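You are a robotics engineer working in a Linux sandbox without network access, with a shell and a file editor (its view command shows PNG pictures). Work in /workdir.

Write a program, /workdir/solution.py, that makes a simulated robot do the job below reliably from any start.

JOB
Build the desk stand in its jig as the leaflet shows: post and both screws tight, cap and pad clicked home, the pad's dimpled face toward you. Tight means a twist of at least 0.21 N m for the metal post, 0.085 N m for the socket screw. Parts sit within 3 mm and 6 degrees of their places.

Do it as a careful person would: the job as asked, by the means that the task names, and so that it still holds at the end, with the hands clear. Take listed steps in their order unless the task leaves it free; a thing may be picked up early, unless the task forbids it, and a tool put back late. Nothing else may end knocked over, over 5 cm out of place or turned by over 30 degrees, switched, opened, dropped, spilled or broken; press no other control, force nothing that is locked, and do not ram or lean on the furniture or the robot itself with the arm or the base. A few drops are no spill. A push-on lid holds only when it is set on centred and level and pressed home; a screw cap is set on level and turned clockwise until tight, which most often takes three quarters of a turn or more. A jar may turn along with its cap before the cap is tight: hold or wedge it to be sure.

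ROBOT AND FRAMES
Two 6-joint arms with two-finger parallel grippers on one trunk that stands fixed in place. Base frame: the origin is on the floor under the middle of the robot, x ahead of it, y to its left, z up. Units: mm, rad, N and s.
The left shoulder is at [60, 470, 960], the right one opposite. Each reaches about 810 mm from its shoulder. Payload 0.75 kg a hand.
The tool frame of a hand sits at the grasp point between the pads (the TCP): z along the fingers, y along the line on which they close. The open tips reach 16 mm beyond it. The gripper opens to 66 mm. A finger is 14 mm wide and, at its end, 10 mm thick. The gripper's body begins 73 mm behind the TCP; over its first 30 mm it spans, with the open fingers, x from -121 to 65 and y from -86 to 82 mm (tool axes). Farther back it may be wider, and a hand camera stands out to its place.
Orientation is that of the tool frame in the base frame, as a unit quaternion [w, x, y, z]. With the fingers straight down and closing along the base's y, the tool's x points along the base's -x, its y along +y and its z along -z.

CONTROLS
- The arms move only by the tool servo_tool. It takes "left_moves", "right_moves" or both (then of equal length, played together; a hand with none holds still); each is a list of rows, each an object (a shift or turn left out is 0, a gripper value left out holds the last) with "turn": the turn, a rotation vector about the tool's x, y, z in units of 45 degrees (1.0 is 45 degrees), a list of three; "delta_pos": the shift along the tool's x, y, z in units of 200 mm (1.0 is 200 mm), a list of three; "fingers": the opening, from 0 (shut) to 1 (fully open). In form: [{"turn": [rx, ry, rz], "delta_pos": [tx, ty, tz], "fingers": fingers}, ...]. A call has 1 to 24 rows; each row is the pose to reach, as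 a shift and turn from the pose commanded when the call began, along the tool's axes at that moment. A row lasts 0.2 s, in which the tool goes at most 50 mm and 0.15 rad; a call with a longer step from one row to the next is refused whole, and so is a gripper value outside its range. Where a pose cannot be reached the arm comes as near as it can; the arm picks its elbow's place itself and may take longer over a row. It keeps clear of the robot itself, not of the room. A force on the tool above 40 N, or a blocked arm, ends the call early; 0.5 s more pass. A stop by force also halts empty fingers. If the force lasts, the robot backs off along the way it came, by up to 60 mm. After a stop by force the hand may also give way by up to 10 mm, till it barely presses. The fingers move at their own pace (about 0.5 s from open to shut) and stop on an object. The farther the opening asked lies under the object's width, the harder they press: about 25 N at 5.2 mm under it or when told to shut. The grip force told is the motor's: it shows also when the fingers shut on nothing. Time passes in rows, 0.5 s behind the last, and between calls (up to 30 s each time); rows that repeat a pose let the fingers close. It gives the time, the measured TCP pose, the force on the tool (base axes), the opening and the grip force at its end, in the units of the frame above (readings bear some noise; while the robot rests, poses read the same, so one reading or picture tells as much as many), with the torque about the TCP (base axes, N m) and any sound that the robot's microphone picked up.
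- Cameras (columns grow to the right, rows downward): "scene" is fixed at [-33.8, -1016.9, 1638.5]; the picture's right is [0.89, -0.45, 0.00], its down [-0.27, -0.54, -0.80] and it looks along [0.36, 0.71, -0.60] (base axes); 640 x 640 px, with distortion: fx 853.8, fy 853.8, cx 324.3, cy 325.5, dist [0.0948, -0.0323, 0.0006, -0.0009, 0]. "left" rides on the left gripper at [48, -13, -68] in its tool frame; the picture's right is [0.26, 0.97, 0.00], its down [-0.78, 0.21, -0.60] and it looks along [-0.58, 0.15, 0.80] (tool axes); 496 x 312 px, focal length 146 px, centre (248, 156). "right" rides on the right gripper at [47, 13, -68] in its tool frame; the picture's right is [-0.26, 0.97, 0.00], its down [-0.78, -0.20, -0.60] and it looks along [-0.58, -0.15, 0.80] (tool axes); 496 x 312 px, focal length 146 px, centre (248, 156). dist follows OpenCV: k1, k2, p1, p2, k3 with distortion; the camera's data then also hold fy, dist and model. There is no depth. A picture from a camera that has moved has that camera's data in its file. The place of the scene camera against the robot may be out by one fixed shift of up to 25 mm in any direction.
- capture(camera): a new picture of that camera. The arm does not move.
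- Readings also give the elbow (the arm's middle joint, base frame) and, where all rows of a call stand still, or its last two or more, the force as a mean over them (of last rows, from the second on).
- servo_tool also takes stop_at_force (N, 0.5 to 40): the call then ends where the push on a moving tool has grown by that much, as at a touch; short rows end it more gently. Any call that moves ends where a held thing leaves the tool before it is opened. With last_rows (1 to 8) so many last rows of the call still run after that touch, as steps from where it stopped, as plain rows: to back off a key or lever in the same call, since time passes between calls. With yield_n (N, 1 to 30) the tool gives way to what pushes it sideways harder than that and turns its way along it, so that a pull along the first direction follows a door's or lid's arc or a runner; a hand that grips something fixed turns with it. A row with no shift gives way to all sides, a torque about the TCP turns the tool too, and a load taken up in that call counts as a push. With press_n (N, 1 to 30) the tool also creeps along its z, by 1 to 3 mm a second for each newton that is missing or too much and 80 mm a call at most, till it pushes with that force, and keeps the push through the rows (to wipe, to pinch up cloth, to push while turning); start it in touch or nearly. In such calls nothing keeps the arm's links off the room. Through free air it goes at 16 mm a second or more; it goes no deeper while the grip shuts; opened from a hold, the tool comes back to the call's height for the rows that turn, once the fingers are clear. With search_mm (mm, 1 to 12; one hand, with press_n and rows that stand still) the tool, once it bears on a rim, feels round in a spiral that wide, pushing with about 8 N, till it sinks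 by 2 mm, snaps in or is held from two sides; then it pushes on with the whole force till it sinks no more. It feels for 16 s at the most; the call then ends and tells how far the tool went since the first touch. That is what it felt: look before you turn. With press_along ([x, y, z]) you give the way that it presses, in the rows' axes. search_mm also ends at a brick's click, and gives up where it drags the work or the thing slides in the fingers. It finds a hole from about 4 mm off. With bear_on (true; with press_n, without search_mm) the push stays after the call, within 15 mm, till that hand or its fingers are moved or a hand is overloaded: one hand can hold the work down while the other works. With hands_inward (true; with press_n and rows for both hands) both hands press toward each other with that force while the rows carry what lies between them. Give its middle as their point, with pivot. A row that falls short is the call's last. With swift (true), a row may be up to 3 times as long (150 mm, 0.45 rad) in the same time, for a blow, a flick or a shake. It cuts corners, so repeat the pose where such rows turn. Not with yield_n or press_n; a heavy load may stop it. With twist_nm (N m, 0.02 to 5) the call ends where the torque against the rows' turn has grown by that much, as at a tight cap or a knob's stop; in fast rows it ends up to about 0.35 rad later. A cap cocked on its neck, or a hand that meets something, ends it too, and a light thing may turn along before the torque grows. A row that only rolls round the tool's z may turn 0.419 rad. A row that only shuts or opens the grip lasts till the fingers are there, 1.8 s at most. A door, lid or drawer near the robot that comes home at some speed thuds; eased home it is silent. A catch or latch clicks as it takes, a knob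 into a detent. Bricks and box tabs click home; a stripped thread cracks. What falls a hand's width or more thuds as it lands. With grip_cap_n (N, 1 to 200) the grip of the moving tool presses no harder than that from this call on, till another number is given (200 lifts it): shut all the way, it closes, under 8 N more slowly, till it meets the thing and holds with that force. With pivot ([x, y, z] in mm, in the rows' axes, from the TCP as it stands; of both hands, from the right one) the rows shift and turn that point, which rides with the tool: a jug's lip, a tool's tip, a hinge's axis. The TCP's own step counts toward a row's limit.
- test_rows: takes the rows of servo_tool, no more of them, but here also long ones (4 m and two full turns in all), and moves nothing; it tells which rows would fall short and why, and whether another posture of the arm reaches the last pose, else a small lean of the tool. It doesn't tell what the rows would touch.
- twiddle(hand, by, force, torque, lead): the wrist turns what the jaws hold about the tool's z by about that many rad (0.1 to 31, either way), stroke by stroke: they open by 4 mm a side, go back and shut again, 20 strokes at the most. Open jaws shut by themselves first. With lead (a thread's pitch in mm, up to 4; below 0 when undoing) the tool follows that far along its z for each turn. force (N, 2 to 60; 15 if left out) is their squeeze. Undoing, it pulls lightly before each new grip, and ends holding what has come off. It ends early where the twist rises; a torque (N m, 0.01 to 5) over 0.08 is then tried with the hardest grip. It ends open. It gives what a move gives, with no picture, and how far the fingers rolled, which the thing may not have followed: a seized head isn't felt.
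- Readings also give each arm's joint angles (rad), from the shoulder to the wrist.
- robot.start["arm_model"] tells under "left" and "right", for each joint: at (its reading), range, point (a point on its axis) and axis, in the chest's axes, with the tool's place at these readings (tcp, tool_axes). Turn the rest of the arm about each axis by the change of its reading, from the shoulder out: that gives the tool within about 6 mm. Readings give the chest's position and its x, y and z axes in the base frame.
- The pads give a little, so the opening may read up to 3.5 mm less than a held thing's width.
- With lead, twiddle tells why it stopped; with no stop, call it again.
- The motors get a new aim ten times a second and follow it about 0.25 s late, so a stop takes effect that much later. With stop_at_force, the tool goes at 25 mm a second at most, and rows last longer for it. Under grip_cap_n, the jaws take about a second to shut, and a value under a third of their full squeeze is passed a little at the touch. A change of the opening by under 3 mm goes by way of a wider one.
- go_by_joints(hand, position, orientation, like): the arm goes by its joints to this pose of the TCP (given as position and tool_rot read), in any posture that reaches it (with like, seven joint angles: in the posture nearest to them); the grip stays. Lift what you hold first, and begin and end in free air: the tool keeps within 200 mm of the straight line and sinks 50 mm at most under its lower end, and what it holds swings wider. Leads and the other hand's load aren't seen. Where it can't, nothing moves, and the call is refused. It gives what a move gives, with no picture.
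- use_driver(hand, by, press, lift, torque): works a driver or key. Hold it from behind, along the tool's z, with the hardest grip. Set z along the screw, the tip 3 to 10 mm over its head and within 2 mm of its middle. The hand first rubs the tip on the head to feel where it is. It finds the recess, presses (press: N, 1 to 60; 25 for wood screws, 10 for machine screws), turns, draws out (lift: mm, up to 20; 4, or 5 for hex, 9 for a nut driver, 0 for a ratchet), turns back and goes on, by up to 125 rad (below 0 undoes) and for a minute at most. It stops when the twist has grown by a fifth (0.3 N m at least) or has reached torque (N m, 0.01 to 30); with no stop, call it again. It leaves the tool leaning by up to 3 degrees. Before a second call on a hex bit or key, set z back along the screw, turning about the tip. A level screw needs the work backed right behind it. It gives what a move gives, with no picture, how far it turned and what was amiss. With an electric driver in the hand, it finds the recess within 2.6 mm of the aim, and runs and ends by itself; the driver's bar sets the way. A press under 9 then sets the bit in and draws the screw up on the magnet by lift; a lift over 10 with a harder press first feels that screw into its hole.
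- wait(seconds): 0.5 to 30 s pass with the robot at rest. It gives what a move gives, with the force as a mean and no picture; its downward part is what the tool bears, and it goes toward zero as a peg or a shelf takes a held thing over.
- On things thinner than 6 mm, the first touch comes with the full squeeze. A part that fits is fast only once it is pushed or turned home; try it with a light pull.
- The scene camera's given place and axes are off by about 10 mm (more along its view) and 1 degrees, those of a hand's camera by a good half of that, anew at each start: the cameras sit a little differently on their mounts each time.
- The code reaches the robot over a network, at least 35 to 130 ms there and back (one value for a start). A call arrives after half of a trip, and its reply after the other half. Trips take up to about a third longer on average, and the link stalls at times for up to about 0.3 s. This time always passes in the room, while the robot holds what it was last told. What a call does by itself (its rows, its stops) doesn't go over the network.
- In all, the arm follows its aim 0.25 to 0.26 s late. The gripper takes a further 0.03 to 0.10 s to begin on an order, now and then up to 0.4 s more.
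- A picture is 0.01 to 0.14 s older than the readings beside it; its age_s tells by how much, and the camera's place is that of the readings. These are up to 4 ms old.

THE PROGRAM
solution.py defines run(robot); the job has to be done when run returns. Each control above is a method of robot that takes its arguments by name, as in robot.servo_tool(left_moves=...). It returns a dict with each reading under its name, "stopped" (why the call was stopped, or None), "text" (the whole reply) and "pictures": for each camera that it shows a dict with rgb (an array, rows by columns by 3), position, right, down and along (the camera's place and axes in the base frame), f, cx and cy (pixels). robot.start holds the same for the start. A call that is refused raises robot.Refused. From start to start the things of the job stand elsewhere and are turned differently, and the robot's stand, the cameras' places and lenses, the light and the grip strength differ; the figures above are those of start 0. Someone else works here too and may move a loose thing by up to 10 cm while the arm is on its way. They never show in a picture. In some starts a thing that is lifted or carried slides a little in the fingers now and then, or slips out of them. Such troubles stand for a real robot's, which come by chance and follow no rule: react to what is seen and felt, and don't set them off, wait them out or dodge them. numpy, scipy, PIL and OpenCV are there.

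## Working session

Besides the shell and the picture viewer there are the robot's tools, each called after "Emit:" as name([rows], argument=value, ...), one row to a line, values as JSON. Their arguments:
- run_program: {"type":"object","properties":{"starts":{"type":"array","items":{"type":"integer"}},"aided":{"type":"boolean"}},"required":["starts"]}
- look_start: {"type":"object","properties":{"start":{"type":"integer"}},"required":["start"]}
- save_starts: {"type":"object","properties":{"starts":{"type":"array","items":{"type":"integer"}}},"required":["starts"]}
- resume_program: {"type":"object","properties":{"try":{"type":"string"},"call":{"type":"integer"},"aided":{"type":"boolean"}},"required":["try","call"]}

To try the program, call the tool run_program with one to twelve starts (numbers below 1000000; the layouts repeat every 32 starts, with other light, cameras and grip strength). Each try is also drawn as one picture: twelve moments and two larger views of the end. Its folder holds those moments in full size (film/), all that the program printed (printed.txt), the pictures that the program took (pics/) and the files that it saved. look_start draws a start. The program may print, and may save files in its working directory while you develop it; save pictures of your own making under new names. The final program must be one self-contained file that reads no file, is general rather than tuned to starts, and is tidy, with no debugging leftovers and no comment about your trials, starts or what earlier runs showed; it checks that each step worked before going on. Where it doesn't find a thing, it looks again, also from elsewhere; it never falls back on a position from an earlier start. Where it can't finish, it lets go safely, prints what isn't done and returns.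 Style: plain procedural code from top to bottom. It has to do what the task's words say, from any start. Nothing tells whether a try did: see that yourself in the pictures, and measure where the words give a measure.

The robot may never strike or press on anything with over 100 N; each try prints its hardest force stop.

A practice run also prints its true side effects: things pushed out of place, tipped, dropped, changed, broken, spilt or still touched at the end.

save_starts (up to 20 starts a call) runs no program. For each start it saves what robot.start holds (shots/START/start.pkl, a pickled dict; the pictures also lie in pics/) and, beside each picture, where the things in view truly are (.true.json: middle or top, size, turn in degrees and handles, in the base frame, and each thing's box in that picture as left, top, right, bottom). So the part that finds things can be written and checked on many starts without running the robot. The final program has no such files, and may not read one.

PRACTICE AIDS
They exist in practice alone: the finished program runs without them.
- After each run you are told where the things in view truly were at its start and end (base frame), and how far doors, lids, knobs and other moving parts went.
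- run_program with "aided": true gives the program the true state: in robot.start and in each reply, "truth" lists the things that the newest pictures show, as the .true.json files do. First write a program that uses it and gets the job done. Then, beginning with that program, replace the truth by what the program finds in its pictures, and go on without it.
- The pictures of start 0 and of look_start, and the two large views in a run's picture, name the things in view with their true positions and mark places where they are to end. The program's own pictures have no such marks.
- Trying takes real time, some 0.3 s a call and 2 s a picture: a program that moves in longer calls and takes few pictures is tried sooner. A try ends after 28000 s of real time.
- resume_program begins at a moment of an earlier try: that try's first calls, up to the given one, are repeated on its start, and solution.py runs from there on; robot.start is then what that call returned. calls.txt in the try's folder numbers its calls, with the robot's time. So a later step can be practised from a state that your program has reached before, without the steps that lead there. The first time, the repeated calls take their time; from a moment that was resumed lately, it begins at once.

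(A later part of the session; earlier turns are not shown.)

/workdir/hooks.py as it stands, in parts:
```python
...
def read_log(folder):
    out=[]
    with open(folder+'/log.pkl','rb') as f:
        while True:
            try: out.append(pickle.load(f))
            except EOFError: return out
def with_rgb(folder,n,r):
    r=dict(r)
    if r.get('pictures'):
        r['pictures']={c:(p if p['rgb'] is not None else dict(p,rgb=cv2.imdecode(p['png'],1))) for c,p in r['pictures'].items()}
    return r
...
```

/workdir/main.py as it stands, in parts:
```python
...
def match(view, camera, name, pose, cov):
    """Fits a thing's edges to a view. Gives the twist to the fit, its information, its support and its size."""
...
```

Emit:
run_program(starts=[0,1,2,3,4,5,6,7,8,9,10,11], aided=true)

```text
start 0: the program ran to its end; ended at 2168 s after 1466 calls; force stops 0; side effects: none; picture: runs/039_start0/film.png
truly, at the start (base frame, mm): foot plate middle [363.0, 71.0, 776.0], turned 0.0 degrees; steel weight middle [525.0, 226.0, 769.0], turned -91.0 degrees; steel weight middle [522.0, 131.0, 769.0], turned -91.0 degrees; base dome middle [404.0, 213.0, 766.0], turned 24.0 degrees; grip sleeve middle [627.0, 192.0, 790.0], turned 33.0 degrees; arm collar middle [376.0, -308.0, 765.0], turned -114.0 degrees; swivel arm middle [553.0, -270.0, 766.0], turned 162.0 degrees; pad holder middle [461.0, -293.0, 766.0], turned 103.0 degrees; nylon washer middle [558.0, 54.0, 767.0], turned -90.0 degrees; brass cup washer middle [558.0, -32.0, 769.0], turned -90.0 degrees; nylon washer middle [558.0, 11.0, 767.0], turned -90.0 degrees; brass cup washer middle [558.0, -75.0, 769.0], turned -90.0 degrees; metal post middle [445.0, 314.0, 805.0],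 turned 137.0 degrees; post cap middle [432.0, -410.0, 757.0], turned -170.0 degrees; sample charging pad middle [585.0, -443.0, 820.0], turned -91.0 degrees; socket screw middle [596.0, 127.0, 759.0], turned -139.0 degrees
truly, at the end (base frame, mm): foot plate middle [409.0, -45.0, 784.0], turned -90.0 degrees; base dome middle [416.0, -45.0, 778.0], turned -136.0 degrees; grip sleeve middle [415.0, -44.0, 835.0], turned 4.0 degrees; arm collar middle [415.0, -65.0, 892.0], turned -91.0 degrees; swivel arm middle [415.0, -138.0, 908.0], turned -89.0 degrees; pad holder middle [415.0, -199.0, 924.0], turned -91.0 degrees; nylon washer middle [414.0, -94.0, 890.0], turned -104.0 degrees; brass cup washer middle [416.0, -182.0, 925.0], turned 102.0 degrees; sample charging pad middle [415.0, -216.0, 981.0], turned -89.0 degrees; socket screw middle [415.0, -183.0, 925.0], turned -135.0 degrees; socket screw middle [415.0, -94.0, 908.0], turned 135.0 degrees; bottom shell middle [385.0, -609.0, 771.0], turned 0.0 degrees; blue test lead middle [426.0, 470.0, 752.0]; purple test lead middle [426.0, 558.0, 752.0]; green test lead middle [426.0, 382.0, 752.0]; hex key middle [523.0, -426.0, 770.0], turned -91.0 degrees
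[953] Trouble: the fingers missed the screw1

start 1: the program ran to its end; ended at 2220 s after 1361 calls; force stops 0; side effects: none; picture: runs/039_start1/film.png
truly, at the start (base frame, mm): foot plate middle [339.0, 169.0, 776.0], turned -68.0 degrees; steel weight middle [465.0, 275.0, 769.0], turned -90.0 degrees; steel weight middle [465.0, 180.0, 769.0], turned -90.0 degrees; base dome middle [330.0, 329.0, 766.0], turned -5.0 degrees; grip sleeve middle [551.0, 328.0, 790.0], turned -49.0 degrees; arm collar middle [641.0, -362.0, 765.0], turned 5.0 degrees; swivel arm middle [343.0, -348.0, 766.0], turned -75.0 degrees; pad holder middle [349.0, -254.0, 766.0], turned 178.0 degrees; brass cup washer middle [516.0, -31.0, 769.0], turned -98.0 degrees; nylon washer middle [522.0, 11.0, 767.0], turned -98.0 degrees; brass cup washer middle [510.0, -74.0, 769.0], turned -98.0 degrees; metal post middle [456.0, 114.0, 805.0], turned -79.0 degrees; post cap middle [309.0, -455.0, 757.0], turned -96.0 degrees; sample charging pad middle [550.0, -345.0, 820.0], turned -90.0 degrees; socket screw middle [524.0, -226.0, 759.0], turned -45.0 degrees; socket screw middle [266.0, 40.0, 759.0], turned 51.0 degrees
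truly, at the end (base frame, mm): foot plate middle [358.0, 5.0, 784.0], turned -90.0 degrees; base dome middle [364.0, 4.0, 778.0], turned -22.0 degrees; grip sleeve middle [365.0, 4.0, 835.0], turned -88.0 degrees; arm collar middle [364.0, -16.0, 892.0], turned -92.0 degrees; swivel arm middle [364.0, -90.0, 907.0], turned -88.0 degrees; pad holder middle [349.0, -254.0, 766.0], turned 178.0 degrees; brass cup washer middle [363.0, -46.0, 907.0], turned -93.0 degrees; nylon washer middle [365.0, -135.0, 907.0], turned -92.0 degrees; brass cup washer middle [510.0, -75.0, 769.0], turned -98.0 degrees; post cap middle [365.0, 5.0, 906.0], turned -44.0 degrees; sample charging pad middle [550.0, -345.0, 820.0], turned -90.0 degrees; socket screw middle [440.0, -2.0, 754.0], turned -152.0 degrees; socket screw middle [276.0, 89.0, 754.0], turned 145.0 degrees; fastener board middle [513.0, -51.0, 761.0], turned -98.0 degrees; hex key middle [488.0, -328.0, 770.0], turned -90.0 degrees; leaflet middle [680.0, -10.0, 883.0], turned -90.0 degrees
[1089] Trouble: the screw1 is not on its seat
[1301] Trouble: the screw1 is not to be seen
enough time 1361 12

start 2: the program crashed; ended at 1165 s after 792 calls; force stops 0; side effects: ds washer2 is still touched; picture: runs/039_start2/film.png
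truly, at the start (base frame, mm): foot plate middle [341.0, 238.0, 776.0], turned 0.0 degrees; steel weight middle [465.0, 325.0, 769.0], turned -90.0 degrees; steel weight middle [465.0, 230.0, 769.0], turned -90.0 degrees; base dome middle [326.0, 367.0, 766.0], turned -160.0 degrees; grip sleeve middle [658.0, 308.0, 790.0], turned 169.0 degrees; arm collar middle [292.0, -222.0, 765.0], turned -48.0 degrees; swivel arm middle [379.0, -274.0, 766.0], turned -106.0 degrees; pad holder middle [318.0, -407.0, 766.0], turned -24.0 degrees; nylon washer middle [507.0, 136.0, 767.0], turned -86.0 degrees; brass cup washer middle [514.0, 51.0, 769.0], turned -86.0 degrees; nylon washer middle [511.0, 94.0, 767.0], turned -86.0 degrees; brass cup washer middle [517.0, 8.0, 769.0], turned -86.0 degrees; metal post middle [595.0, 266.0, 805.0], turned 74.0 degrees; post cap middle [298.0, -320.0, 757.0], turned -35.0 degrees; sample charging pad middle [523.0, -266.0, 820.0], turned -91.0 degrees; socket screw middle [345.0, 21.0, 767.0], turned -142.0 degrees
truly, at the end (base frame, mm): foot plate middle [359.0, 55.0, 784.0], turned -90.0 degrees; base dome middle [365.0, 54.0, 778.0], turned 159.0 degrees; grip sleeve middle [365.0, 55.0, 835.0], turned 124.0 degrees; arm collar middle [366.0, 34.0, 892.0], turned -90.0 degrees; swivel arm middle [365.0, -40.0, 907.0], turned -91.0 degrees; pad holder middle [318.0, -407.0, 766.0], turned -24.0 degrees; nylon washer middle [318.0, 8.0, 759.0], turned 0.0 degrees; brass cup washer middle [366.0, 4.0, 907.0], turned -92.0 degrees; nylon washer middle [271.0, 468.0, 1034.0], turned 0.0 degrees; brass cup washer middle [516.0, 9.0, 769.0], turned -85.0 degrees; post cap middle [365.0, 55.0, 906.0], turned 144.0 degrees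; sample charging pad middle [523.0, -266.0, 820.0], turned -91.0 degrees; socket screw middle [448.0, -110.0, 759.0], turned -9.0 degrees; hex key middle [461.0, -248.0, 770.0], turned -91.0 degrees; tool board middle [490.0, -265.0, 775.0], turned -91.0 degrees; fastener board middle [515.0, 33.0, 761.0], turned -85.0 degrees
[641] Trouble: the nylon1 slipped out
[771] Trouble: the nylon2 slipped out
Traceback (most recent call last):
  File "solution.py", line 5, in run
    tr.guard(M.run,hooks.Recorder(robot))
    ~~~~~~~~^^^^^^^^^^^^^^^^^^^^^^^^^^^^^
  File "/workdir/tracer.py", line 120, in guard
    try: f(*a)
         ~^^^^
  File "/workdir/main.py", line 1826, in run
    build(SEATS)
    ~~~~~^^^^^^^
  File "/workdir/main.py", line 1809, in build
    persist(fit, name)
    ~~~~~~~^^^^^^^^^^^
  File "/workdir/tracer.py", line 29, in <lambda>
    g=getattr(M,name); setattr(M,name,lambda *a,**k: f(g,*a,**k))
                                                     ~^^^^^^^^^^
  File "/workdir/tracer.py", line 107, in _
    r=g(step,*a); save(a[0] if a else step.__name__); return r
  File "/workdir/main.py", line 1786, in persist
    return step(*arguments)
  File "/workdir/main.py", line 1755, in fit
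    way = take(name)
  File "/workdir/main.py", line 1731, in take
    find_again(name)
    ~~~~~~~~~~^^^^^^
  File "/workdir/tracer.py", line 29, in <lambda>
    g=getattr(M,name); setattr(M,name,lambda *a,**k: f(g,*a,**k))
                                                     ~^^^^^^^^^^
  File "/workdir/tracer.py", line 98, in f
    r=g(name,*a); h=[x for x in HANDS if held_by(x)]
  File "/workdir/main.py", line 1720, in find_again
    poses = likely_poses(name, views, plan_views(views, box, 1.8), box) if views else []
            ~~~~~~~~~~~~^^^^^^^^^^^^^^^^^^^^^^^^^^^^^^^^^^^^^^^^^^^^^^^
  File "/workdir/main.py", line 1156, in likely_poses
    for best in sightings(kind, plans, box, [0] if kind in ROUND else ANY_WAY, base, count)]
                ~~~~~~~~~^^^^^^^^^^^^^^^^^^^^^^^^^^^^^^^^^^^^^^^^^^^^^^^^^^^^^^^^^^^^^^^^^^
  File "/workdir/main.py", line 1075, in sightings
    add(merit, tops, yaw, 2, .3 / len(tops))
                             ~~~^~~~~~~~~~~
ZeroDivisionError: float division by zero

start 3: the simulator could not run this start; take another

start 4: the program ran to its end; ended at 2022 s after 1355 calls; force stops 2, the hardest at 52 N; side effects: ds head is still touched; picture: runs/039_start4/film.png
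truly, at the start (base frame, mm): foot plate middle [353.0, 133.0, 776.0], turned -74.0 degrees; steel weight middle [465.0, 225.0, 769.0], turned -90.0 degrees; steel weight middle [465.0, 130.0, 769.0], turned -90.0 degrees; base dome middle [299.0, 304.0, 766.0], turned 90.0 degrees; grip sleeve middle [546.0, 228.0, 790.0], turned 110.0 degrees; arm collar middle [281.0, -231.0, 765.0], turned 91.0 degrees; swivel arm middle [355.0, -372.0, 766.0], turned -76.0 degrees; pad holder middle [451.0, -173.0, 766.0], turned 96.0 degrees; nylon washer middle [538.0, 53.0, 767.0], turned -90.0 degrees; brass cup washer middle [538.0, -33.0, 769.0], turned -90.0 degrees; nylon washer middle [538.0, 10.0, 767.0], turned -90.0 degrees; brass cup washer middle [537.0, -76.0, 769.0], turned -90.0 degrees; metal post middle [606.0, 216.0, 805.0], turned -1.0 degrees; post cap middle [375.0, -492.0, 757.0], turned 37.0 degrees; sample charging pad middle [542.0, -437.0, 820.0], turned -87.0 degrees; socket screw middle [350.0, -9.0, 767.0], turned -100.0 degrees
truly, at the end (base frame, mm): foot plate middle [359.0, -44.0, 785.0], turned -90.0 degrees; base dome middle [366.0, -45.0, 779.0], turned 62.0 degrees; grip sleeve middle [365.0, -42.0, 836.0], turned 79.0 degrees; arm collar middle [365.0, -62.0, 893.0], turned -90.0 degrees; swivel arm middle [365.0, -135.0, 908.0], turned -89.0 degrees; pad holder middle [365.0, -196.0, 924.0], turned -90.0 degrees; brass cup washer middle [364.0, -92.0, 909.0], turned -101.0 degrees; nylon washer middle [365.0, -180.0, 907.0], turned -92.0 degrees; brass cup washer middle [366.0, -180.0, 925.0], turned -73.0 degrees; metal post middle [365.0, -42.0, 851.0], turned -63.0 degrees; post cap middle [365.0, -41.0, 907.0], turned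 103.0 degrees; sample charging pad middle [542.0, -437.0, 820.0], turned -87.0 degrees; socket screw middle [365.0, -91.0, 908.0], turned -25.0 degrees; socket screw middle [622.0, 154.0, 754.0], turned 91.0 degrees; fastener board middle [466.0, -121.0, 761.0], turned -90.0 degrees; tool board middle [509.0, -439.0, 775.0], turned -87.0 degrees
[406] Trouble: the dome did not go home
[1322] Trouble: the screw2 slipped out
[1350] Trouble: an arm was stopped
[1355] Trouble: an arm was stopped
enough troubles 1355 15

start 5: the simulator could not run this start; take another

start 6: the program ran to its end; ended at 1342 s after 901 calls; force stops 1, the hardest at 40 N; side effects: ds back is still touched; ds washer1 is still touched; picture: runs/039_start6/film.png
truly, at the start (base frame, mm): foot plate middle [386.0, 150.0, 776.0], turned 108.0 degrees; steel weight middle [515.0, 225.0, 769.0], turned -90.0 degrees; steel weight middle [515.0, 130.0, 769.0], turned -90.0 degrees; base dome middle [396.0, 295.0, 766.0], turned -10.0 degrees; grip sleeve middle [634.0, 235.0, 790.0], turned 101.0 degrees; arm collar middle [385.0, -343.0, 765.0], turned 3.0 degrees; swivel arm middle [403.0, -501.0, 766.0], turned 9.0 degrees; pad holder middle [535.0, -287.0, 766.0], turned 94.0 degrees; nylon washer middle [545.0, 58.0, 767.0], turned -88.0 degrees; brass cup washer middle [547.0, -28.0, 769.0], turned -88.0 degrees; nylon washer middle [546.0, 15.0, 767.0], turned -88.0 degrees; brass cup washer middle [548.0, -71.0, 769.0], turned -88.0 degrees; metal post middle [641.0, 171.0, 805.0], turned -132.0 degrees; post cap middle [336.0, -417.0, 757.0], turned 24.0 degrees; sample charging pad middle [601.0, -436.0, 820.0], turned -85.0 degrees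; socket screw middle [533.0, -233.0, 759.0], turned 78.0 degrees
truly, at the end (base frame, mm): foot plate middle [409.0, -44.0, 784.0], turned -90.0 degrees; base dome middle [415.0, -44.0, 778.0], turned -43.0 degrees; grip sleeve middle [415.0, -45.0, 835.0], turned 73.0 degrees; arm collar middle [417.0, -64.0, 892.0], turned -84.0 degrees; swivel arm middle [417.0, -138.0, 907.0], turned -93.0 degrees; pad holder middle [533.0, -300.0, 766.0], turned 84.0 degrees; nylon washer middle [281.0, 509.0, 1050.0], turned 70.0 degrees; brass cup washer middle [527.0, -114.0, 766.0], turned -113.0 degrees; nylon washer middle [481.0, -92.0, 757.0], turned -71.0 degrees; brass cup washer middle [501.0, -262.0, 753.0], turned -21.0 degrees; post cap middle [415.0, -44.0, 905.0], turned 55.0 degrees; sample charging pad middle [601.0, -436.0, 820.0], turned -85.0 degrees; socket screw middle [327.0, -292.0, 759.0], turned 4.0 degrees; fastener board middle [527.0, -124.0, 761.0], turned -93.0 degrees; hex key middle [538.0, -424.0, 770.0], turned -85.0 degrees; tool board middle [569.0, -439.0, 775.0], turned -85.0 degrees
[692] Trouble: the nylon1 slipped out
[851] Trouble: the fingers missed the cup1
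[875] Trouble: an arm was stopped
[901] Trouble: the fingers missed the cup1
enough troubles 901 10

start 7: the program crashed; ended at 1211 s after 843 calls; force stops 0; side effects: none; picture: runs/039_start7/film.png
truly, at the start (base frame, mm): foot plate middle [389.0, 122.0, 776.0], turned -66.0 degrees; steel weight middle [515.0, 225.0, 769.0], turned -90.0 degrees; steel weight middle [515.0, 130.0, 769.0], turned -90.0 degrees; base dome middle [393.0, 259.0, 766.0], turned 74.0 degrees; grip sleeve middle [678.0, 235.0, 790.0], turned 163.0 degrees; arm collar middle [365.0, -419.0, 765.0], turned 81.0 degrees; swivel arm middle [432.0, -322.0, 766.0], turned -82.0 degrees; pad holder middle [563.0, -254.0, 766.0], turned -105.0 degrees; nylon washer middle [546.0, 36.0, 767.0], turned -89.0 degrees; brass cup washer middle [547.0, -50.0, 769.0], turned -89.0 degrees; nylon washer middle [546.0, -7.0, 767.0], turned -89.0 degrees; brass cup washer middle [548.0, -93.0, 769.0], turned -89.0 degrees; metal post middle [605.0, 235.0, 805.0], turned 22.0 degrees; post cap middle [371.0, -295.0, 757.0], turned 18.0 degrees; sample charging pad middle [579.0, -420.0, 820.0], turned -87.0 degrees; socket screw middle [472.0, -4.0, 767.0], turned 137.0 degrees
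truly, at the end (base frame, mm): foot plate middle [409.0, -47.0, 784.0], turned -67.0 degrees; base dome middle [416.0, -44.0, 778.0], turned 43.0 degrees; grip sleeve middle [415.0, -45.0, 835.0], turned 117.0 degrees; arm collar middle [415.0, -65.0, 892.0], turned -89.0 degrees; swivel arm middle [432.0, -322.0, 766.0], turned -82.0 degrees; pad holder middle [563.0, -254.0, 766.0], turned -105.0 degrees; nylon washer middle [564.0, 10.0, 757.0], turned -129.0 degrees; brass cup washer middle [547.0, -49.0, 769.0], turned -89.0 degrees; nylon washer middle [546.0, -6.0, 767.0], turned -90.0 degrees; brass cup washer middle [548.0, -92.0, 769.0], turned -89.0 degrees; metal post middle [415.0, -44.0, 850.0], turned -41.0 degrees; post cap middle [415.0, -44.0, 905.0], turned 48.0 degrees; sample charging pad middle [579.0, -420.0, 820.0], turned -87.0 degrees; socket screw middle [472.0, -4.0, 767.0], turned 137.0 degrees; socket screw middle [577.0, -146.0, 765.0], turned 73.0 degrees; weight board middle [515.0, 178.0, 761.0], turned -90.0 degrees
[273] Trouble: the weight1 did not go home
[829] Trouble: the fingers missed the nylon1
Traceback (most recent call last):
  File "solution.py", line 5, in run
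    tr.guard(M.run,hooks.Recorder(robot))
    ~~~~~~~~^^^^^^^^^^^^^^^^^^^^^^^^^^^^^
  File "/workdir/tracer.py", line 120, in guard
    try: f(*a)
         ~^^^^
  File "/workdir/main.py", line 1826, in run
    build(SEATS)
    ~~~~~^^^^^^^
  File "/workdir/main.py", line 1809, in build
    persist(fit, name)
    ~~~~~~~^^^^^^^^^^^
  File "/workdir/tracer.py", line 29, in <lambda>
    g=getattr(M,name); setattr(M,name,lambda *a,**k: f(g,*a,**k))
                                                     ~^^^^^^^^^^
  File "/workdir/tracer.py", line 107, in _
    r=g(step,*a); save(a[0] if a else step.__name__); return r
  File "/workdir/main.py", line 1786, in persist
    return step(*arguments)
  File "/workdir/main.py", line 1755, in fit
    way = take(name)
  File "/workdir/main.py", line 1731, in take
    find_again(name)
    ~~~~~~~~~~^^^^^^
  File "/workdir/tracer.py", line 29, in <lambda>
    g=getattr(M,name); setattr(M,name,lambda *a,**k: f(g,*a,**k))
                                                     ~^^^^^^^^^^
  File "/workdir/tracer.py", line 98, in f
    r=g(name,*a); h=[x for x in HANDS if held_by(x)]
  File "/workdir/main.py", line 1720, in find_again
    poses = likely_poses(name, views, plan_views(views, box, 1.8), box) if views else []
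            ~~~~~~~~~~~~^^^^^^^^^^^^^^^^^^^^^^^^^^^^^^^^^^^^^^^^^^^^^^^
  File "/workdir/main.py", line 1156, in likely_poses
    for best in sightings(kind, plans, box, [0] if kind in ROUND else ANY_WAY, base, count)]
                ~~~~~~~~~^^^^^^^^^^^^^^^^^^^^^^^^^^^^^^^^^^^^^^^^^^^^^^^^^^^^^^^^^^^^^^^^^^
  File "/workdir/main.py", line 1075, in sightings
    add(merit, tops, yaw, 2, .3 / len(tops))
                             ~~~^~~~~~~~~~~
ZeroDivisionError: float division by zero

start 8: the program did not end by itself; ended at 83 s after 52 calls; force stops 0; side effects: none; picture: runs/039_start8/film.png
truly, at the start (base frame, mm): foot plate middle [357.0, 172.0, 776.0], turned -85.0 degrees; steel weight middle [470.0, 276.0, 769.0], turned -87.0 degrees; steel weight middle [476.0, 182.0, 769.0], turned -87.0 degrees; base dome middle [353.0, 291.0, 766.0], turned 170.0 degrees; grip sleeve middle [671.0, 318.0, 790.0], turned 124.0 degrees; arm collar middle [334.0, -277.0, 765.0], turned -149.0 degrees; swivel arm middle [665.0, -375.0, 766.0], turned -56.0 degrees; pad holder middle [504.0, -161.0, 766.0], turned 11.0 degrees; nylon washer middle [520.0, 105.0, 767.0], turned -90.0 degrees; brass cup washer middle [520.0, 19.0, 769.0], turned -90.0 degrees; nylon washer middle [520.0, 62.0, 767.0], turned -90.0 degrees; brass cup washer middle [520.0, -24.0, 769.0], turned -90.0 degrees; metal post middle [606.0, 186.0, 805.0], turned -72.0 degrees; post cap middle [364.0, -372.0, 757.0], turned 55.0 degrees; sample charging pad middle [538.0, -367.0, 820.0], turned -91.0 degrees; socket screw middle [327.0, -5.0, 767.0], turned -138.0 degrees
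truly, at the end (base frame, mm): foot plate middle [357.0, 172.0, 776.0], turned -85.0 degrees; steel weight middle [470.0, 276.0, 769.0], turned -87.0 degrees; steel weight middle [476.0, 182.0, 769.0], turned -87.0 degrees; base dome middle [353.0, 291.0, 766.0], turned 170.0 degrees; grip sleeve middle [671.0, 318.0, 790.0], turned 124.0 degrees; arm collar middle [334.0, -277.0, 765.0], turned -149.0 degrees; swivel arm middle [665.0, -375.0, 766.0], turned -56.0 degrees; pad holder middle [504.0, -161.0, 766.0], turned 11.0 degrees; nylon washer middle [520.0, 105.0, 767.0], turned -90.0 degrees; brass cup washer middle [520.0, 19.0, 769.0], turned -90.0 degrees; nylon washer middle [520.0, 62.0, 767.0], turned -90.0 degrees; brass cup washer middle [520.0, -24.0, 769.0], turned -90.0 degrees; metal post middle [606.0, 186.0, 805.0], turned -72.0 degrees; post cap middle [364.0, -372.0, 757.0], turned 55.0 degrees; sample charging pad middle [538.0, -367.0, 820.0], turned -91.0 degrees; socket screw middle [452.0, -58.0, 759.0], turned -1.0 degrees

start 9: the program ran to its end; ended at 2018 s after 1459 calls; force stops 0; side effects: ds screw2 is still touched; picture: runs/039_start9/film.png
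truly, at the start (base frame, mm): foot plate middle [364.0, 118.0, 776.0], turned 141.0 degrees; steel weight middle [502.0, 241.0, 769.0], turned -78.0 degrees; steel weight middle [522.0, 149.0, 769.0], turned -78.0 degrees; base dome middle [375.0, 268.0, 766.0], turned -155.0 degrees; grip sleeve middle [647.0, 176.0, 790.0], turned -55.0 degrees; arm collar middle [362.0, -392.0, 765.0], turned -29.0 degrees; swivel arm middle [701.0, -393.0, 766.0], turned -36.0 degrees; pad holder middle [351.0, -502.0, 766.0], turned -59.0 degrees; nylon washer middle [520.0, 55.0, 767.0], turned -90.0 degrees; brass cup washer middle [520.0, -31.0, 769.0], turned -90.0 degrees; nylon washer middle [520.0, 12.0, 767.0], turned -90.0 degrees; brass cup washer middle [520.0, -74.0, 769.0], turned -90.0 degrees; metal post middle [451.0, -50.0, 805.0], turned -148.0 degrees; post cap middle [537.0, -246.0, 757.0], turned -39.0 degrees; sample charging pad middle [524.0, -402.0, 820.0], turned -93.0 degrees; hex key middle [463.0, -381.0, 770.0], turned -93.0 degrees
truly, at the end (base frame, mm): foot plate middle [359.0, -45.0, 784.0], turned -90.0 degrees; base dome middle [365.0, -44.0, 778.0], turned 172.0 degrees; grip sleeve middle [365.0, -44.0, 835.0], turned -100.0 degrees; arm collar middle [366.0, -65.0, 892.0], turned -86.0 degrees; swivel arm middle [367.0, -140.0, 908.0], turned -92.0 degrees; pad holder middle [351.0, -502.0, 766.0], turned -59.0 degrees; nylon washer middle [364.0, -95.0, 890.0], turned -110.0 degrees; brass cup washer middle [364.0, -97.0, 908.0], turned -89.0 degrees; nylon washer middle [365.0, -184.0, 907.0], turned -90.0 degrees; brass cup washer middle [519.0, -75.0, 769.0], turned -89.0 degrees; post cap middle [365.0, -45.0, 906.0],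 turned -39.0 degrees; sample charging pad middle [524.0, -402.0, 820.0], turned -93.0 degrees; socket screw middle [468.0, -229.0, 759.0], turned -129.0 degrees; socket screw middle [461.0, -186.0, 759.0], turned -109.0 degrees; fastener board middle [519.0, -51.0, 761.0], turned -89.0 degrees; hex key middle [463.0, -381.0, 770.0], turned -93.0 degrees
[1427] Trouble: the screw1 did not go home
[1439] Trouble: it found no way there; nothing moved
[1449] Trouble: it found no way there; nothing moved
[1459] Trouble: it found no way there; nothing moved
enough troubles 1459 12

start 10: the program ran to its end; ended at 1942 s after 1400 calls; force stops 0; side effects: none; picture: runs/039_start10/film.png
truly, at the start (base frame, mm): foot plate middle [405.0, 108.0, 776.0], turned -74.0 degrees; steel weight middle [522.0, 235.0, 769.0], turned -86.0 degrees; steel weight middle [528.0, 140.0, 769.0], turned -86.0 degrees; base dome middle [404.0, 269.0, 766.0], turned -99.0 degrees; grip sleeve middle [652.0, 262.0, 790.0], turned 140.0 degrees; arm collar middle [351.0, -291.0, 765.0], turned -36.0 degrees; swivel arm middle [445.0, -382.0, 766.0], turned -93.0 degrees; pad holder middle [574.0, -255.0, 766.0], turned -166.0 degrees; nylon washer middle [572.0, 58.0, 767.0], turned -97.0 degrees; brass cup washer middle [561.0, -27.0, 769.0], turned -97.0 degrees; nylon washer middle [567.0, 16.0, 767.0], turned -97.0 degrees; brass cup washer middle [556.0, -70.0, 769.0], turned -97.0 degrees; metal post middle [611.0, 174.0, 805.0], turned -154.0 degrees; post cap middle [369.0, -484.0, 757.0], turned 93.0 degrees; sample charging pad middle [587.0, -409.0, 820.0], turned -93.0 degrees; fastener board middle [559.0, -46.0, 761.0], turned -97.0 degrees
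truly, at the end (base frame, mm): foot plate middle [409.0, -44.0, 784.0], turned -89.0 degrees; base dome middle [415.0, -44.0, 778.0], turned -129.0 degrees; grip sleeve middle [415.0, -45.0, 835.0], turned 93.0 degrees; arm collar middle [416.0, -65.0, 892.0], turned -86.0 degrees; swivel arm middle [417.0, -139.0, 907.0], turned -92.0 degrees; pad holder middle [574.0, -255.0, 766.0], turned -166.0 degrees; nylon washer middle [418.0, -94.0, 888.0], turned -107.0 degrees; brass cup washer middle [319.0, -180.0, 753.0], turned -173.0 degrees; nylon washer middle [415.0, -184.0, 907.0], turned -104.0 degrees; brass cup washer middle [555.0, -70.0, 769.0], turned -96.0 degrees; post cap middle [415.0, -45.0, 906.0], turned 156.0 degrees; sample charging pad middle [587.0, -409.0, 820.0], turned -93.0 degrees; socket screw middle [379.0, -97.0, 762.0], turned 82.0 degrees; socket screw middle [446.0, -190.0, 767.0], turned 34.0 degrees; fastener board middle [558.0, -46.0, 761.0], turned -96.0 degrees; leaflet middle [736.0, -108.0, 883.0], turned -89.0 degrees
[1364] Trouble: the fingers missed the screw1
[1376] Trouble: the fingers missed the screw1
[1388] Trouble: the fingers missed the screw1
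[1400] Trouble: the fingers missed the screw1
enough troubles 1400 12

start 11: the program ran to its end; ended at 2603 s after 1779 calls; force stops 0; side effects: none; picture: runs/039_start11/film.png
truly, at the start (base frame, mm): foot plate middle [414.0, 86.0, 776.0], turned -79.0 degrees; steel weight middle [584.0, 234.0, 769.0], turned -91.0 degrees; steel weight middle [582.0, 139.0, 769.0], turned -91.0 degrees; base dome middle [384.0, 263.0, 766.0], turned -55.0 degrees; grip sleeve middle [501.0, 237.0, 790.0], turned -37.0 degrees; arm collar middle [359.0, -339.0, 765.0], turned 124.0 degrees; swivel arm middle [459.0, -369.0, 766.0], turned -88.0 degrees; pad holder middle [536.0, -269.0, 766.0], turned 27.0 degrees; nylon washer middle [531.0, 25.0, 767.0], turned -81.0 degrees; brass cup washer middle [544.0, -60.0, 769.0], turned -81.0 degrees; nylon washer middle [538.0, -18.0, 767.0], turned -81.0 degrees; brass cup washer middle [551.0, -103.0, 769.0], turned -81.0 degrees; metal post middle [664.0, 143.0, 805.0], turned -6.0 degrees; post cap middle [452.0, -471.0, 757.0], turned -126.0 degrees; sample charging pad middle [638.0, -430.0, 820.0], turned -92.0 degrees; socket screw middle [619.0, -153.0, 759.0], turned 72.0 degrees
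truly, at the end (base frame, mm): foot plate middle [409.0, -44.0, 784.0], turned -90.0 degrees; base dome middle [415.0, -44.0, 778.0], turned -86.0 degrees; grip sleeve middle [415.0, -45.0, 835.0], turned -66.0 degrees; arm collar middle [502.0, 4.0, 776.0], turned -119.0 degrees; swivel arm middle [481.0, -67.0, 772.0], turned -119.0 degrees; pad holder middle [465.0, -128.0, 771.0], turned -119.0 degrees; nylon washer middle [487.0, -20.0, 773.0], turned -120.0 degrees; brass cup washer middle [502.0, -29.0, 774.0], turned -119.0 degrees; nylon washer middle [458.0, -106.0, 770.0], turned -119.0 degrees; brass cup washer middle [474.0, -114.0, 772.0], turned -118.0 degrees; metal post middle [415.0, -44.0, 850.0], turned -55.0 degrees; post cap middle [607.0, -116.0, 758.0], turned 105.0 degrees; sample charging pad middle [507.0, -170.0, 773.0], turned -119.0 degrees; socket screw middle [474.0, -114.0, 771.0], turned -119.0 degrees; socket screw middle [502.0, -29.0, 774.0], turned -109.0 degrees; fastener board middle [548.0, -80.0, 761.0], turned -80.0 degrees
[1620] Trouble: the pad is not on its seat
[1741] Trouble: the pad did not go home
enough time 1779 16
```

```bash
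cd /workdir; free -m; dmesg 2>/dev/null | tail -8; for s in 3 5 8; do ls runs/039_start$s; tail -3 runs/039_start$s/trace.txt runs/039_start$s/printed.txt; done; for s in 0 1 2 4 6 7 9 10 11; do echo -n "$s: "; grep " CK " runs/039_start$s/trace.txt | grep -v hover | awk '{printf "%s:%s ", $3,$4}'; grep " CK " runs/039_start$s/trace.txt | tail -1 | awk '{print "real",$5}'; done
```

```text
               total        used        free      shared  buff/cache   available
Mem:            3987         418        3261          13         557        3568
Swap:              0           0           0
log.pkl
pics
printed.txt
solution.py
log.pkl
pics
printed.txt
solution.py
calls.txt
film
film.png
log.pkl
pics
printed.txt
solution.py
0: find_all:140 clear_jig:140 foot:265 weight1:342 weight2:412 dome:504 post:730 sleeve:833 collar:895 cap:957 nylon1:1035 arm:1100 cup1:1144 nylon2:1212 screw1:1607 holder:1694 cup2:1760 screw2:2079 pad:2158 withdraw:2168 real 3430
1: find_all:192 clear_jig:377 foot:453 weight1:527 weight2:600 dome:667 post:864 sleeve:944 collar:1073 cap:1147 nylon1:1212 arm:1304 cup1:1365 nylon2:1438 real 2352
2: find_all:106 clear_jig:169 foot:236 weight1:315 weight2:371 dome:465 post:651 sleeve:713 collar:789 cap:869 nylon1:935 arm:1011 cup1:1088 real 2203
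4: find_all:195 clear_jig:329 foot:401 weight1:471 weight2:542 dome:814 post:1024 sleeve:1120 collar:1211 cap:1272 nylon1:1336 arm:1395 cup1:1451 nylon2:1498 screw1:1812 holder:1876 cup2:1933 real 3033
6: find_all:125 clear_jig:174 foot:246 weight1:336 weight2:416 dome:495 post:736 sleeve:826 collar:906 cap:972 nylon1:1009 arm:1090 real 2159
7: find_all:142 clear_jig:142 foot:271 weight1:552 weight2:622 dome:701 post:927 sleeve:1025 collar:1100 cap:1159 real 2231
9: find_all:134 clear_jig:134 foot:269 weight1:363 weight2:436 dome:494 post:722 sleeve:820 collar:889 cap:967 nylon1:1034 arm:1174 cup1:1235 nylon2:1297 real 2839
10: find_all:181 clear_jig:352 foot:410 weight1:472 weight2:532 dome:609 post:865 sleeve:953 collar:1028 cap:1103 nylon1:1211 arm:1287 cup1:1350 nylon2:1422 real 2602
11: find_all:190 clear_jig:190 foot:289 weight1:377 weight2:459 dome:559 post:786 sleeve:867 collar:941 cap:1003 nylon1:1137 arm:1254 cup1:1336 nylon2:1401 screw1:1803 holder:1878 cup2:1942 screw2:2292 real 4156tail: option used in invalid context -- 3
tail: option used in invalid context -- 3
tail: option used in invalid context -- 3
```

```bash
cd /workdir; for s in 3 5 8; do cat runs/039_start$s/printed.txt | tail -n 3; python - <<E
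import hooks
L=hooks.read_log('runs/039_start$s'); print($s,len(L),L[-1][0],L[-1][1],L[-1][3].get('time'))
E
done; cat tt.sh; cat t15.py | head -40
```

```text
3 53 52 capture None
5 53 52 capture None
8 53 52 capture None
#!/bin/bash
# tt.sh RUN FROM TO [all]: trace lines
awk -v a=${2:-0} -v b=${3:-99999} 'match($0,/\[[0-9]+\]/){n=substr($0,RSTART+1,RLENGTH-2)+0} n>=a&&n<=b' runs/$1/trace.txt | if [ -z "$4" ]; then grep -v "^\[[0-9]*\]   \| CK "; else cat; fi | cut -c1-${W:-190}
import os; os.environ['OPENBLAS_NUM_THREADS']='1'
import main as M, hooks, dbg, time, sys
from main import *
s=int(sys.argv[1]); R=hooks.Replay('runs/008_start%d'%s); begin(R)
for hand in HANDS: seat_camera(view_from(hand,R.start['pictures'][hand]))
views=[]
for n,name,kw,r in R.log[1:]:
    if name=='capture':
        h=kw['camera']; v=view_from(h,hooks.with_rgb('',n,r)['pictures'][h]); set_joints(h,v['joints']); p=pose_of(h)[:3,3]; views.append(dict(v,middling=p[0]<400 and abs(p[1])<130))
    elif 'refused' not in r and name!='go_by_joints': take_reply(r)
t=time.time(); sc=survey(views); print(time.time()-t,[p[:3,3].round() for p in sc[:7]],list(things))
```

```bash
cd /workdir
for s in 0 1 2 4 6 7 9 10 11; do echo "== $s"; grep "SLID\|!!\|crack\|thud" runs/039_start$s/trace.txt | cut -c1-210; done
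```

```text
== 0
[953] !! Trouble: the fingers missed the screw1
== 1
[522] SLID 0.48>0.64 sleeve:0.63 in(9.0 0.3 81.5) lean(1.2 -0.8) (-1.2 0.2 114.3) est[363   3 908] err(-1.3 -2.1 -1.0) tilt 1
[947] SLID 0.40>0.51 screw1:0.51 in(5.3 0.5 29.2) lean(1.9 -0.5) (-1.3 -1.8 9.2) est[363 -49 912] err(-4.9 -3.6 1.2) tilt 2
[957] SLID 0.28>0.39 screw1:0.34 in(9.1 1.3 29.5) lean(8.3 8.5) (-1.5 -2.1 11.1) est[363 -49 914] err(-7.0 -6.0 0.1) tilt 1
[1033] SLID 0.25>0.40 screw1:0.41 in(11.1 2.2 26.2) lean(9.0 10.8) (-1.2 -2.9 10.3) est[363 -50 913] err(-8.3 -7.9 3.9) tilt 7
[1053] SLID 0.37>0.42 screw1:0.43 in(11.6 3.1 26.7) lean(1.1 -2.9) (0.2 -1.3 8.3) est[364 -48 911] err(-7.1 -6.2 1.1) tilt 22
[1063] SLID 0.32>0.38 screw1:0.40 in(15.4 3.8 24.5) lean(5.7 9.4) (-1.1 -3.1 10.6) est[363 -50 913] err(-9.3 -11.0 2.3) tilt 21
[1087] servo_tool  thud F [-0.1, -0.1, 1.3] gap 23.6 
[1089] !! Trouble: the screw1 is not on its seat
[1301] !! Trouble: the screw1 is not to be seen
[1361] !! ENOUGH time
== 2
[525] SLID 0.35>0.55 collar:0.55 in(-0.0 -0.1 20.2) lean(0.1 -3.5) (1.3 -1.1 33.3) est[363  57 909] err(-3.3 3.7 3.0) tilt 3 yaw -86/-87
[641] !! Trouble: the nylon1 slipped out
[642] servo_tool  thud F [-0.7, 0.7, 2.3] gap 8.8 
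[771] !! Trouble: the nylon2 slipped out
== 4
[406] !! Trouble: the dome did not go home
[1322] !! Trouble: the screw2 slipped out
[1350] !! Trouble: an arm was stopped
[1355] !! Trouble: an arm was stopped
[1355] !! ENOUGH troubles
== 6
[692] order servo_tool RuntimeError('the nylon1 slipped out') thud
[692] !! Trouble: the nylon1 slipped out
[851] !! Trouble: the fingers missed the cup1
[875] !! Trouble: an arm was stopped
[901] !! Trouble: the fingers missed the cup1
[901] !! ENOUGH troubles
== 7
[131] SLID 0.46>0.52 foot:0.48 in(9.5 -0.3 33.5) lean(1.3 0.4) (-1.4 -4.7 2.2) est[410 -48 760] err(-2.8 0.1 0.1) tilt 1 yaw -86/-65
[273] !! Trouble: the weight1 did not go home
[829] !! Trouble: the fingers missed the nylon1
== 9
[864] SLID 0.40>0.50 screw1:0.51 in(-3.3 -0.0 30.3) lean(-2.5 -7.4) (1.6 4.6 14.8) est[367 -91 918] err(-100.8 137.8 168.0) tilt 0
[1024] SLID 0.50>0.56 screw1:0.56 in(-3.7 -0.1 28.8) lean(-1.1 -0.8) (1.9 3.0 10.6) est[369 -92 915] err(-98.6 136.9 164.6) tilt 0
s4:3.9 s4:0.1 [1211] SLID 0.46>0.55 screw1:0.53 in(-3.3 -0.2 25.5) lean(-2.8 1.2) (2.3 -2.4 6.5) est[370 -98 910] err(-98.1 130.6 160.4) tilt 0
s4:1.7 [1427] SLID 0.47>0.52 screw1:0.51 in(-3.3 -0.8 25.8) lean(-4.8 -1.6) (2.0 3.8 6.3) est[368 -93 910] err(-99.7 135.8 160.0) tilt 0
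[1427] !! Trouble: the screw1 did not go home
[1439] !! Trouble: it found no way there; nothing moved
[1449] !! Trouble: it found no way there; nothing moved
[1459] !! Trouble: it found no way there; nothing moved
[1459] !! ENOUGH troubles
== 10
[926] SLID 0.26>0.41 nylon2:0.41 in(5.5 0.2 12.2) lean(11.1 11.1) (-1.5 -0.2 24.7) est[ 414 -182  929] err(0.9 2.3 3.4) tilt 11
s4:3.0 s3:1.4 [1065] SLID 0.42>0.50 screw1:0.44 in(5.7 -0.2 30.1) lean(5.5 3.0) (-1.6 -0.9 5.8) est[416 -93 908] err(1.5 1.6 -2.5) tilt 3
s4:2.6 s3:2.3 s2:0.4 [1108] SLID 0.46>0.54 screw1:0.52 in(4.4 -0.7 31.9) lean(3.1 0.1) (-0.0 1.8 4.3) est[417 -91 906] err(2.5 3.3 -4.2) tilt 3
[1327] go_by_joints  thud F [0.3, 1.5, -3.2] gap 8.6 (1.8 0.8 3.6)
[1364] !! Trouble: the fingers missed the screw1
[1376] !! Trouble: the fingers missed the screw1
[1388] !! Trouble: the fingers missed the screw1
[1400] !! Trouble: the fingers missed the screw1
[1400] !! ENOUGH troubles
== 11
[854] SLID 0.36>0.43 nylon2:0.41 in(4.1 -0.3 11.5) lean(-4.1 2.4)  est[539 -19 793] err(1.5 1.3 4.3) tilt 19
[1620] !! Trouble: the pad is not on its seat
[1741] !! Trouble: the pad did not go home
[1774] servo_tool  thud, thud F [-10.1, -8.0, -1.6] gap 25.8 
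[1779] !! ENOUGH time
```

```bash
cd /workdir; cat > part.sh <<'E'
#!/bin/bash
# part.sh RUN PART [all]: trace of one part's step
python - "$@" <<'P' | cut -c1-${W:-175}
import sys,re
run,part=sys.argv[1:3]; L=open(f'/workdir/runs/{run}/trace.txt').read().split('\n'); blocks=[[]]
for l in L:
    blocks[-1].append(l)
    if ' CK ' in l and 'hover' not in l: blocks.append([])
b=next((b for b in blocks if b and f' CK {part} ' in b[-1]),blocks[-1])
for l in b:
    if len(sys.argv)>3 or not re.match(r'\[\d+\]   ',l) and ' CK ' not in l: print(l)
P
E
chmod +x part.sh; for s in 2 6 7; do echo "=== $s"; ./part.sh 039_start$s nylon1 all; done
```

```text
=== 2
[600] PLAN nylon1 left cost 2.2 tilt 6 w 24 
[604]   look l nylon1:0.72
[606]   look l nylon1:0.61
[606] approach nylon1 True 0.61 est[504 143 766] err(-3.0 7.1 -0.0) tilt 0
[608]   look l rack:0.00 nylon1:0.62
[617]   settle 3 (0.3 0.5 -0.3) trim (-0.8 0.1 0.2) stretch 533
[620]   look l nylon1:0.43 in(1.1 0.1 10.0) lean(-0.8 0.3) 
[620] pick nylon1    gap 21.9 est[505 143 793] err(-3.3 5.7 3.0) tilt 9
[622]   look l nylon1:0.51 in(1.1 0.1 10.0) lean(-1.7 0.6) (-2.3 -3.6 36.9)
[624]   look l nylon1:0.58 in(1.1 0.1 10.2) lean(0.0 -0.8) (0.2 -1.2 24.6)
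[624] bring nylon1   (0.2 -1.2 24.6) gap 21.9 est[364   8 912] err(-1.6 3.8 1.2) tilt 10
[624] CK nylon1_hover 912 2000
[630]   settle 2 (0.3 0.0 1.1) trim (-0.4 0.5 0.9) stretch 574
[631]   look l nylon1:0.58 in(1.0 0.1 10.3) lean(0.1 -0.8) (0.9 -0.6 23.3)
[637]   settle 2 (0.1 -0.1 0.7) trim (-0.6 0.8 0.8) stretch 575
[638]   look l nylon1:0.60 in(1.0 0.1 10.4) lean(0.3 -0.7) (0.8 -0.5 22.9)
[640] go_by_joints  pop F [-0.3, -1.2, 7.5] gap 2.2 (0.8 -0.5 22.9)
[641] order wait RuntimeError('the nylon1 slipped out') None
[641] !! Trouble: the nylon1 slipped out
[642] servo_tool  thud F [-0.7, 0.7, 2.3] gap 8.8 
[644]   look l nylon1:0.51
[644] CK nylon1 935 2038
=== 6
[675] PLAN nylon1 left cost 6.0 tilt 36 w 24 
[678]   look l nylon1:0.56
[680]   look l dome:0.19 nylon1:0.54
[680] approach nylon1 True 0.54 est[548  67 766] err(3.3 9.2 0.1) tilt 0
[682]   look l dome:0.20 nylon1:0.52
[688]   settle 2 (-0.6 -0.1 -0.4) trim (-1.1 -0.6 0.5) stretch 513
[691]   look l board:0.15 nylon1:0.25 in(2.3 0.0 13.0) lean(0.5 0.1) 
[691] pick nylon1    gap 20.7 est[546  65 790] err(-3.8 -1.0 6.2) tilt 121
[692] order servo_tool RuntimeError('the nylon1 slipped out') thud
[692] !! Trouble: the nylon1 slipped out
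[697]   look l board:0.06 nylon1:0.44
[697] CK nylon1 1009 2064
=== 7
[818] PLAN nylon1 left cost 6.0 tilt 36 w 24 
[821]   look l nylon1:0.50
[823]   look l nylon1:0.44
[823] approach nylon1 True 0.44 est[543  37 766] err(-3.0 0.9 -0.0) tilt 0
[825]   look l dome:0.25 nylon1:0.49
[828]   settle 1 (-0.0 0.4 0.2) trim (-0.8 -0.2 1.0) stretch 528
[829] !! Trouble: the fingers missed the nylon1
[831] PLAN nylon1 left cost 6.0 tilt 36 w 24 
[833]   look l nylon1:0.22
[835]   look l nylon1:0.18
[835] approach nylon1 False 0.18 est[543  37 766] err(-21.3 26.8 10.0) tilt 180
```

```bash
cd /workdir; for s in 0 1 2 4 6 7 9 10 11; do grep -h "PLAN nylon\|pick nylon\|bring nylon\|let_go nylon\|enter nylon" runs/039_start$s/trace.txt | sed 's/.*\[\([0-9]*\)\] \(PLAN\|pick\|bring\|enter\|let_go\)/\1 \2/' | awk -v s=$s '{ if ($2=="PLAN") printf "\n%s %s %s %s t%s:", s,$1,$3,$4,$8; else { match($0,/err\([^)]*\) tilt [0-9]+/); printf " | %s %s", $2, substr($0,RSTART+3,RLENGTH-3); if ($2=="pick") printf " g%s",$5; if ($2=="let_go") printf " %s",$5 } }'; done; echo; cat rp.py
```

```text
0 630 nylon1 left t36: | pick (1.8 -1.0 2.1) tilt 6 g22.5 | bring (1.8 -1.2 0.7) tilt 4 | enter (2.4 -1.5 0.8) tilt 3 | let_go (2.1 -2.1 -0.3) tilt 1 0.50
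0 758 nylon2 right t36: | pick (3.1 -0.6 0.8) tilt 8 g22.8 | bring (1.6 -0.9 0.5) tilt 3 | enter (1.2 -0.9 -0.6) tilt 3 | let_go (1.2 -1.3 -1.2) tilt 1 0.57
1 696 nylon1 left t24: | pick (-1.0 -2.5 1.6) tilt 7 g22.1 | bring (-2.7 -1.3 1.8) tilt 5 | enter (-2.2 -2.0 2.1) tilt 4 | let_go (-1.9 -2.5 -0.9) tilt 1 0.55
1 851 nylon2 right t30: | pick (-0.7 -2.5 1.3) tilt 10 g22.4 | bring (-3.2 -0.9 2.2) tilt 10 | enter (-3.2 -0.1 2.1) tilt 7 | let_go (-3.5 -0.8 -1.4) tilt 1 0.55
2 600 nylon1 left t6: | pick (-3.3 5.7 3.0) tilt 9 g21.9 | bring (-1.6 3.8 1.2) tilt 10
2 749 nylon2 left t24: | pick (-1.7 5.2 2.5) tilt 12 g22.1
4 839 nylon1 left t30: | pick (-3.5 5.4 0.8) tilt 7 g22.2 | bring (-2.0 2.8 1.0) tilt 5 | enter (-1.6 3.2 1.0) tilt 3 | let_go (-1.1 2.3 -1.4) tilt 1 0.52
4 965 nylon2 right t36: | pick (-1.9 4.2 -1.3) tilt 1 g22.1 | bring (-0.5 2.9 0.9) tilt 2 | enter (0.0 2.6 1.2) tilt 1 | let_go (1.1 3.3 -1.7) tilt 1 0.50
6 675 nylon1 left t36: | pick (-3.8 -1.0 6.2) tilt 121 g20.7
7 818 nylon1 left t36:
7 831 nylon1 left t36:
9 614 nylon1 left t30: | pick (-0.1 3.0 2.9) tilt 9 g22.2 | bring (-0.1 1.2 2.4) tilt 8 | enter (-0.0 1.1 2.3) tilt 7 | let_go (0.8 0.5 0.2) tilt 1 0.58
9 791 nylon2 right t30: | pick (1.7 0.5 1.2) tilt 6 g22.1 | bring (2.0 0.8 0.3) tilt 4 | enter (1.2 1.2 -0.4) tilt 3 | let_go (1.6 0.4 -1.0) tilt 1 0.63
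10 715 nylon1 left t36: | pick (1.3 5.3 1.6) tilt 7 g22.2 | bring (1.4 3.1 0.8) tilt 5 | enter (1.5 4.1 0.4) tilt 2 | let_go (1.6 2.2 0.1) tilt 1 0.58
10 897 nylon2 right t36: | pick (2.1 3.1 2.5) tilt 13 g22.6 | bring (1.9 2.5 3.1) tilt 11 | enter (1.8 1.2 4.4) tilt 13 | let_go (1.4 2.2 -1.1) tilt 1 0.56
11 592 nylon1 left t36: | pick (0.8 1.5 0.9) tilt 6 g22.2 | bring (0.5 0.4 1.0) tilt 4 | enter (0.3 -0.2 2.2) tilt 5 | let_go (2.3 -1.6 -1.1) tilt 3 0.49
11 839 nylon2 right t24: | pick (1.5 1.3 4.3) tilt 19 g21.4 | bring (1.5 -1.5 4.4) tilt 15 | enter (1.2 -0.5 2.8) tilt 8 | let_go (1.6 -0.1 -1.2) tilt 1 0.61
"""dev only: rp.py RUN CK N1 N2 ...: replays from a checkpoint with the run's own code and draws overlays at those calls"""
import sys,os; os.environ['OPENBLAS_NUM_THREADS']='1'
import hooks,cv2,numpy as np
from dev import sheet
def pics(run,ns,crop=(100,0,400,230),S=2):
    log=hooks.read_log('runs/'+run); out=[];lab=[]
    caps=[(n,r) for n,name,k,r in log if name=='capture']
    for n in ns:
        m,r=min(caps,key=lambda c:abs(c[0]-n)); p=list(hooks.with_rgb(0,0,r)['pictures'].values())[0]['rgb']
        p=(255*(p/255)**.7).astype(np.uint8)[crop[1]:crop[3],crop[0]:crop[2]]
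        p=cv2.resize(p,None,fx=S,fy=S,interpolation=cv2.INTER_CUBIC); cv2.putText(p,str(m),(5,20),0,.7,(255,0,0),2); out.append(p)
        print(m,[(t['name'][:9],[round(c,1) for c in t['centre']],t['tilt'],int(t['yaw'])) for t in r.get('truth') or [] if any(k in t['name'] for k in os.environ.get('T','zzz').split(','))])
    c=min(3,len(out)); out+=[0*out[0]]*(-len(out)%c)
    cv2.imwrite('v/a.png',np.vstack([np.hstack(out[i:i+c]) for i in range(0,len(out),c)])[...,::-1])
if __name__=='__main__': pics(sys.argv[1],[int(a) for a in sys.argv[2:]])
```

```bash
cd /workdir; cat > mp.py <<'E'
"""dev only: mp.py RUN:N RUN:N ... pictures from several runs"""
import sys,os; os.environ['OPENBLAS_NUM_THREADS']='1'
import hooks,cv2,numpy as np,functools
crop=eval(os.environ.get('C','(170,20,330,150)')); S=int(os.environ.get('S',3)); out=[]
@functools.lru_cache(1)
def caps(run): return [(n,r) for n,name,k,r in hooks.read_log('runs/'+run) if name=='capture']
for a in sys.argv[1:]:
    if ':' in a: run,a=a.split(':'); run=run if '_' in run else os.environ.get('R','039')+'_start'+run
    m,r=min(caps(run),key=lambda c:abs(c[0]-int(a))); p=list(hooks.with_rgb(0,0,r)['pictures'].values())[0]['rgb']
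    p=(255*(p/255)**float(os.environ.get('G',.7))).astype(np.uint8)[crop[1]:crop[3],crop[0]:crop[2]]
    p=cv2.resize(p,None,fx=S,fy=S,interpolation=cv2.INTER_CUBIC); cv2.putText(p,run[9:]+':'+str(m),(5,20),0,.7,(255,0,0),2); out.append(p)
    if 'T' in os.environ: print(run,m,[(t['name'][:9],[round(c) for c in t['centre']],t['tilt'],int(t['yaw'])) for t in r.get('truth') or [] if any(k in t['name'] for k in os.environ['T'].split(','))])
c=min(int(os.environ.get('N',3)),len(out)); out+=[0*out[0]]*(-len(out)%c)
cv2.imwrite('v/a.png',np.vstack([np.hstack(out[i:i+c]) for i in range(0,len(out),c)])[...,::-1])
E
T=nylon python mp.py 6:682 691 697 7:825 833 2:620 638 644 0:660
```

```text
039_start6 682 [('nylon was', [545, 58, 767], 0, -88), ('nylon was', [546, 15, 767], 0, -88)]
039_start6 691 [('nylon was', [550, 66, 799], 121, -15), ('nylon was', [543, 13, 787], 6, -88)]
039_start6 697 [('nylon was', [421, -94, 969], 135, -21), ('nylon was', [481, -92, 757], 150, -71)]
039_start7 825 [('nylon was', [546, 36, 767], 0, -89), ('nylon was', [546, -7, 767], 0, -89)]
039_start7 833 [('nylon was', [564, 10, 757], 180, -129), ('nylon was', [546, -6, 767], 0, -90)]
039_start2 620 [('nylon was', [508, 137, 794], 9, -85), ('nylon was', [511, 94, 767], 0, -86)]
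039_start2 638 [('nylon was', [367, 5, 913], 9, -105), ('nylon was', [511, 94, 767], 0, -86)]
039_start2 644 [('nylon was', [318, 8, 759], 0, 0), ('nylon was', [511, 94, 767], 0, -86)]
039_start0 659 [('nylon was', [415, -98, 921], 4, -106), ('nylon was', [558, 12, 767], 0, -90)]
```

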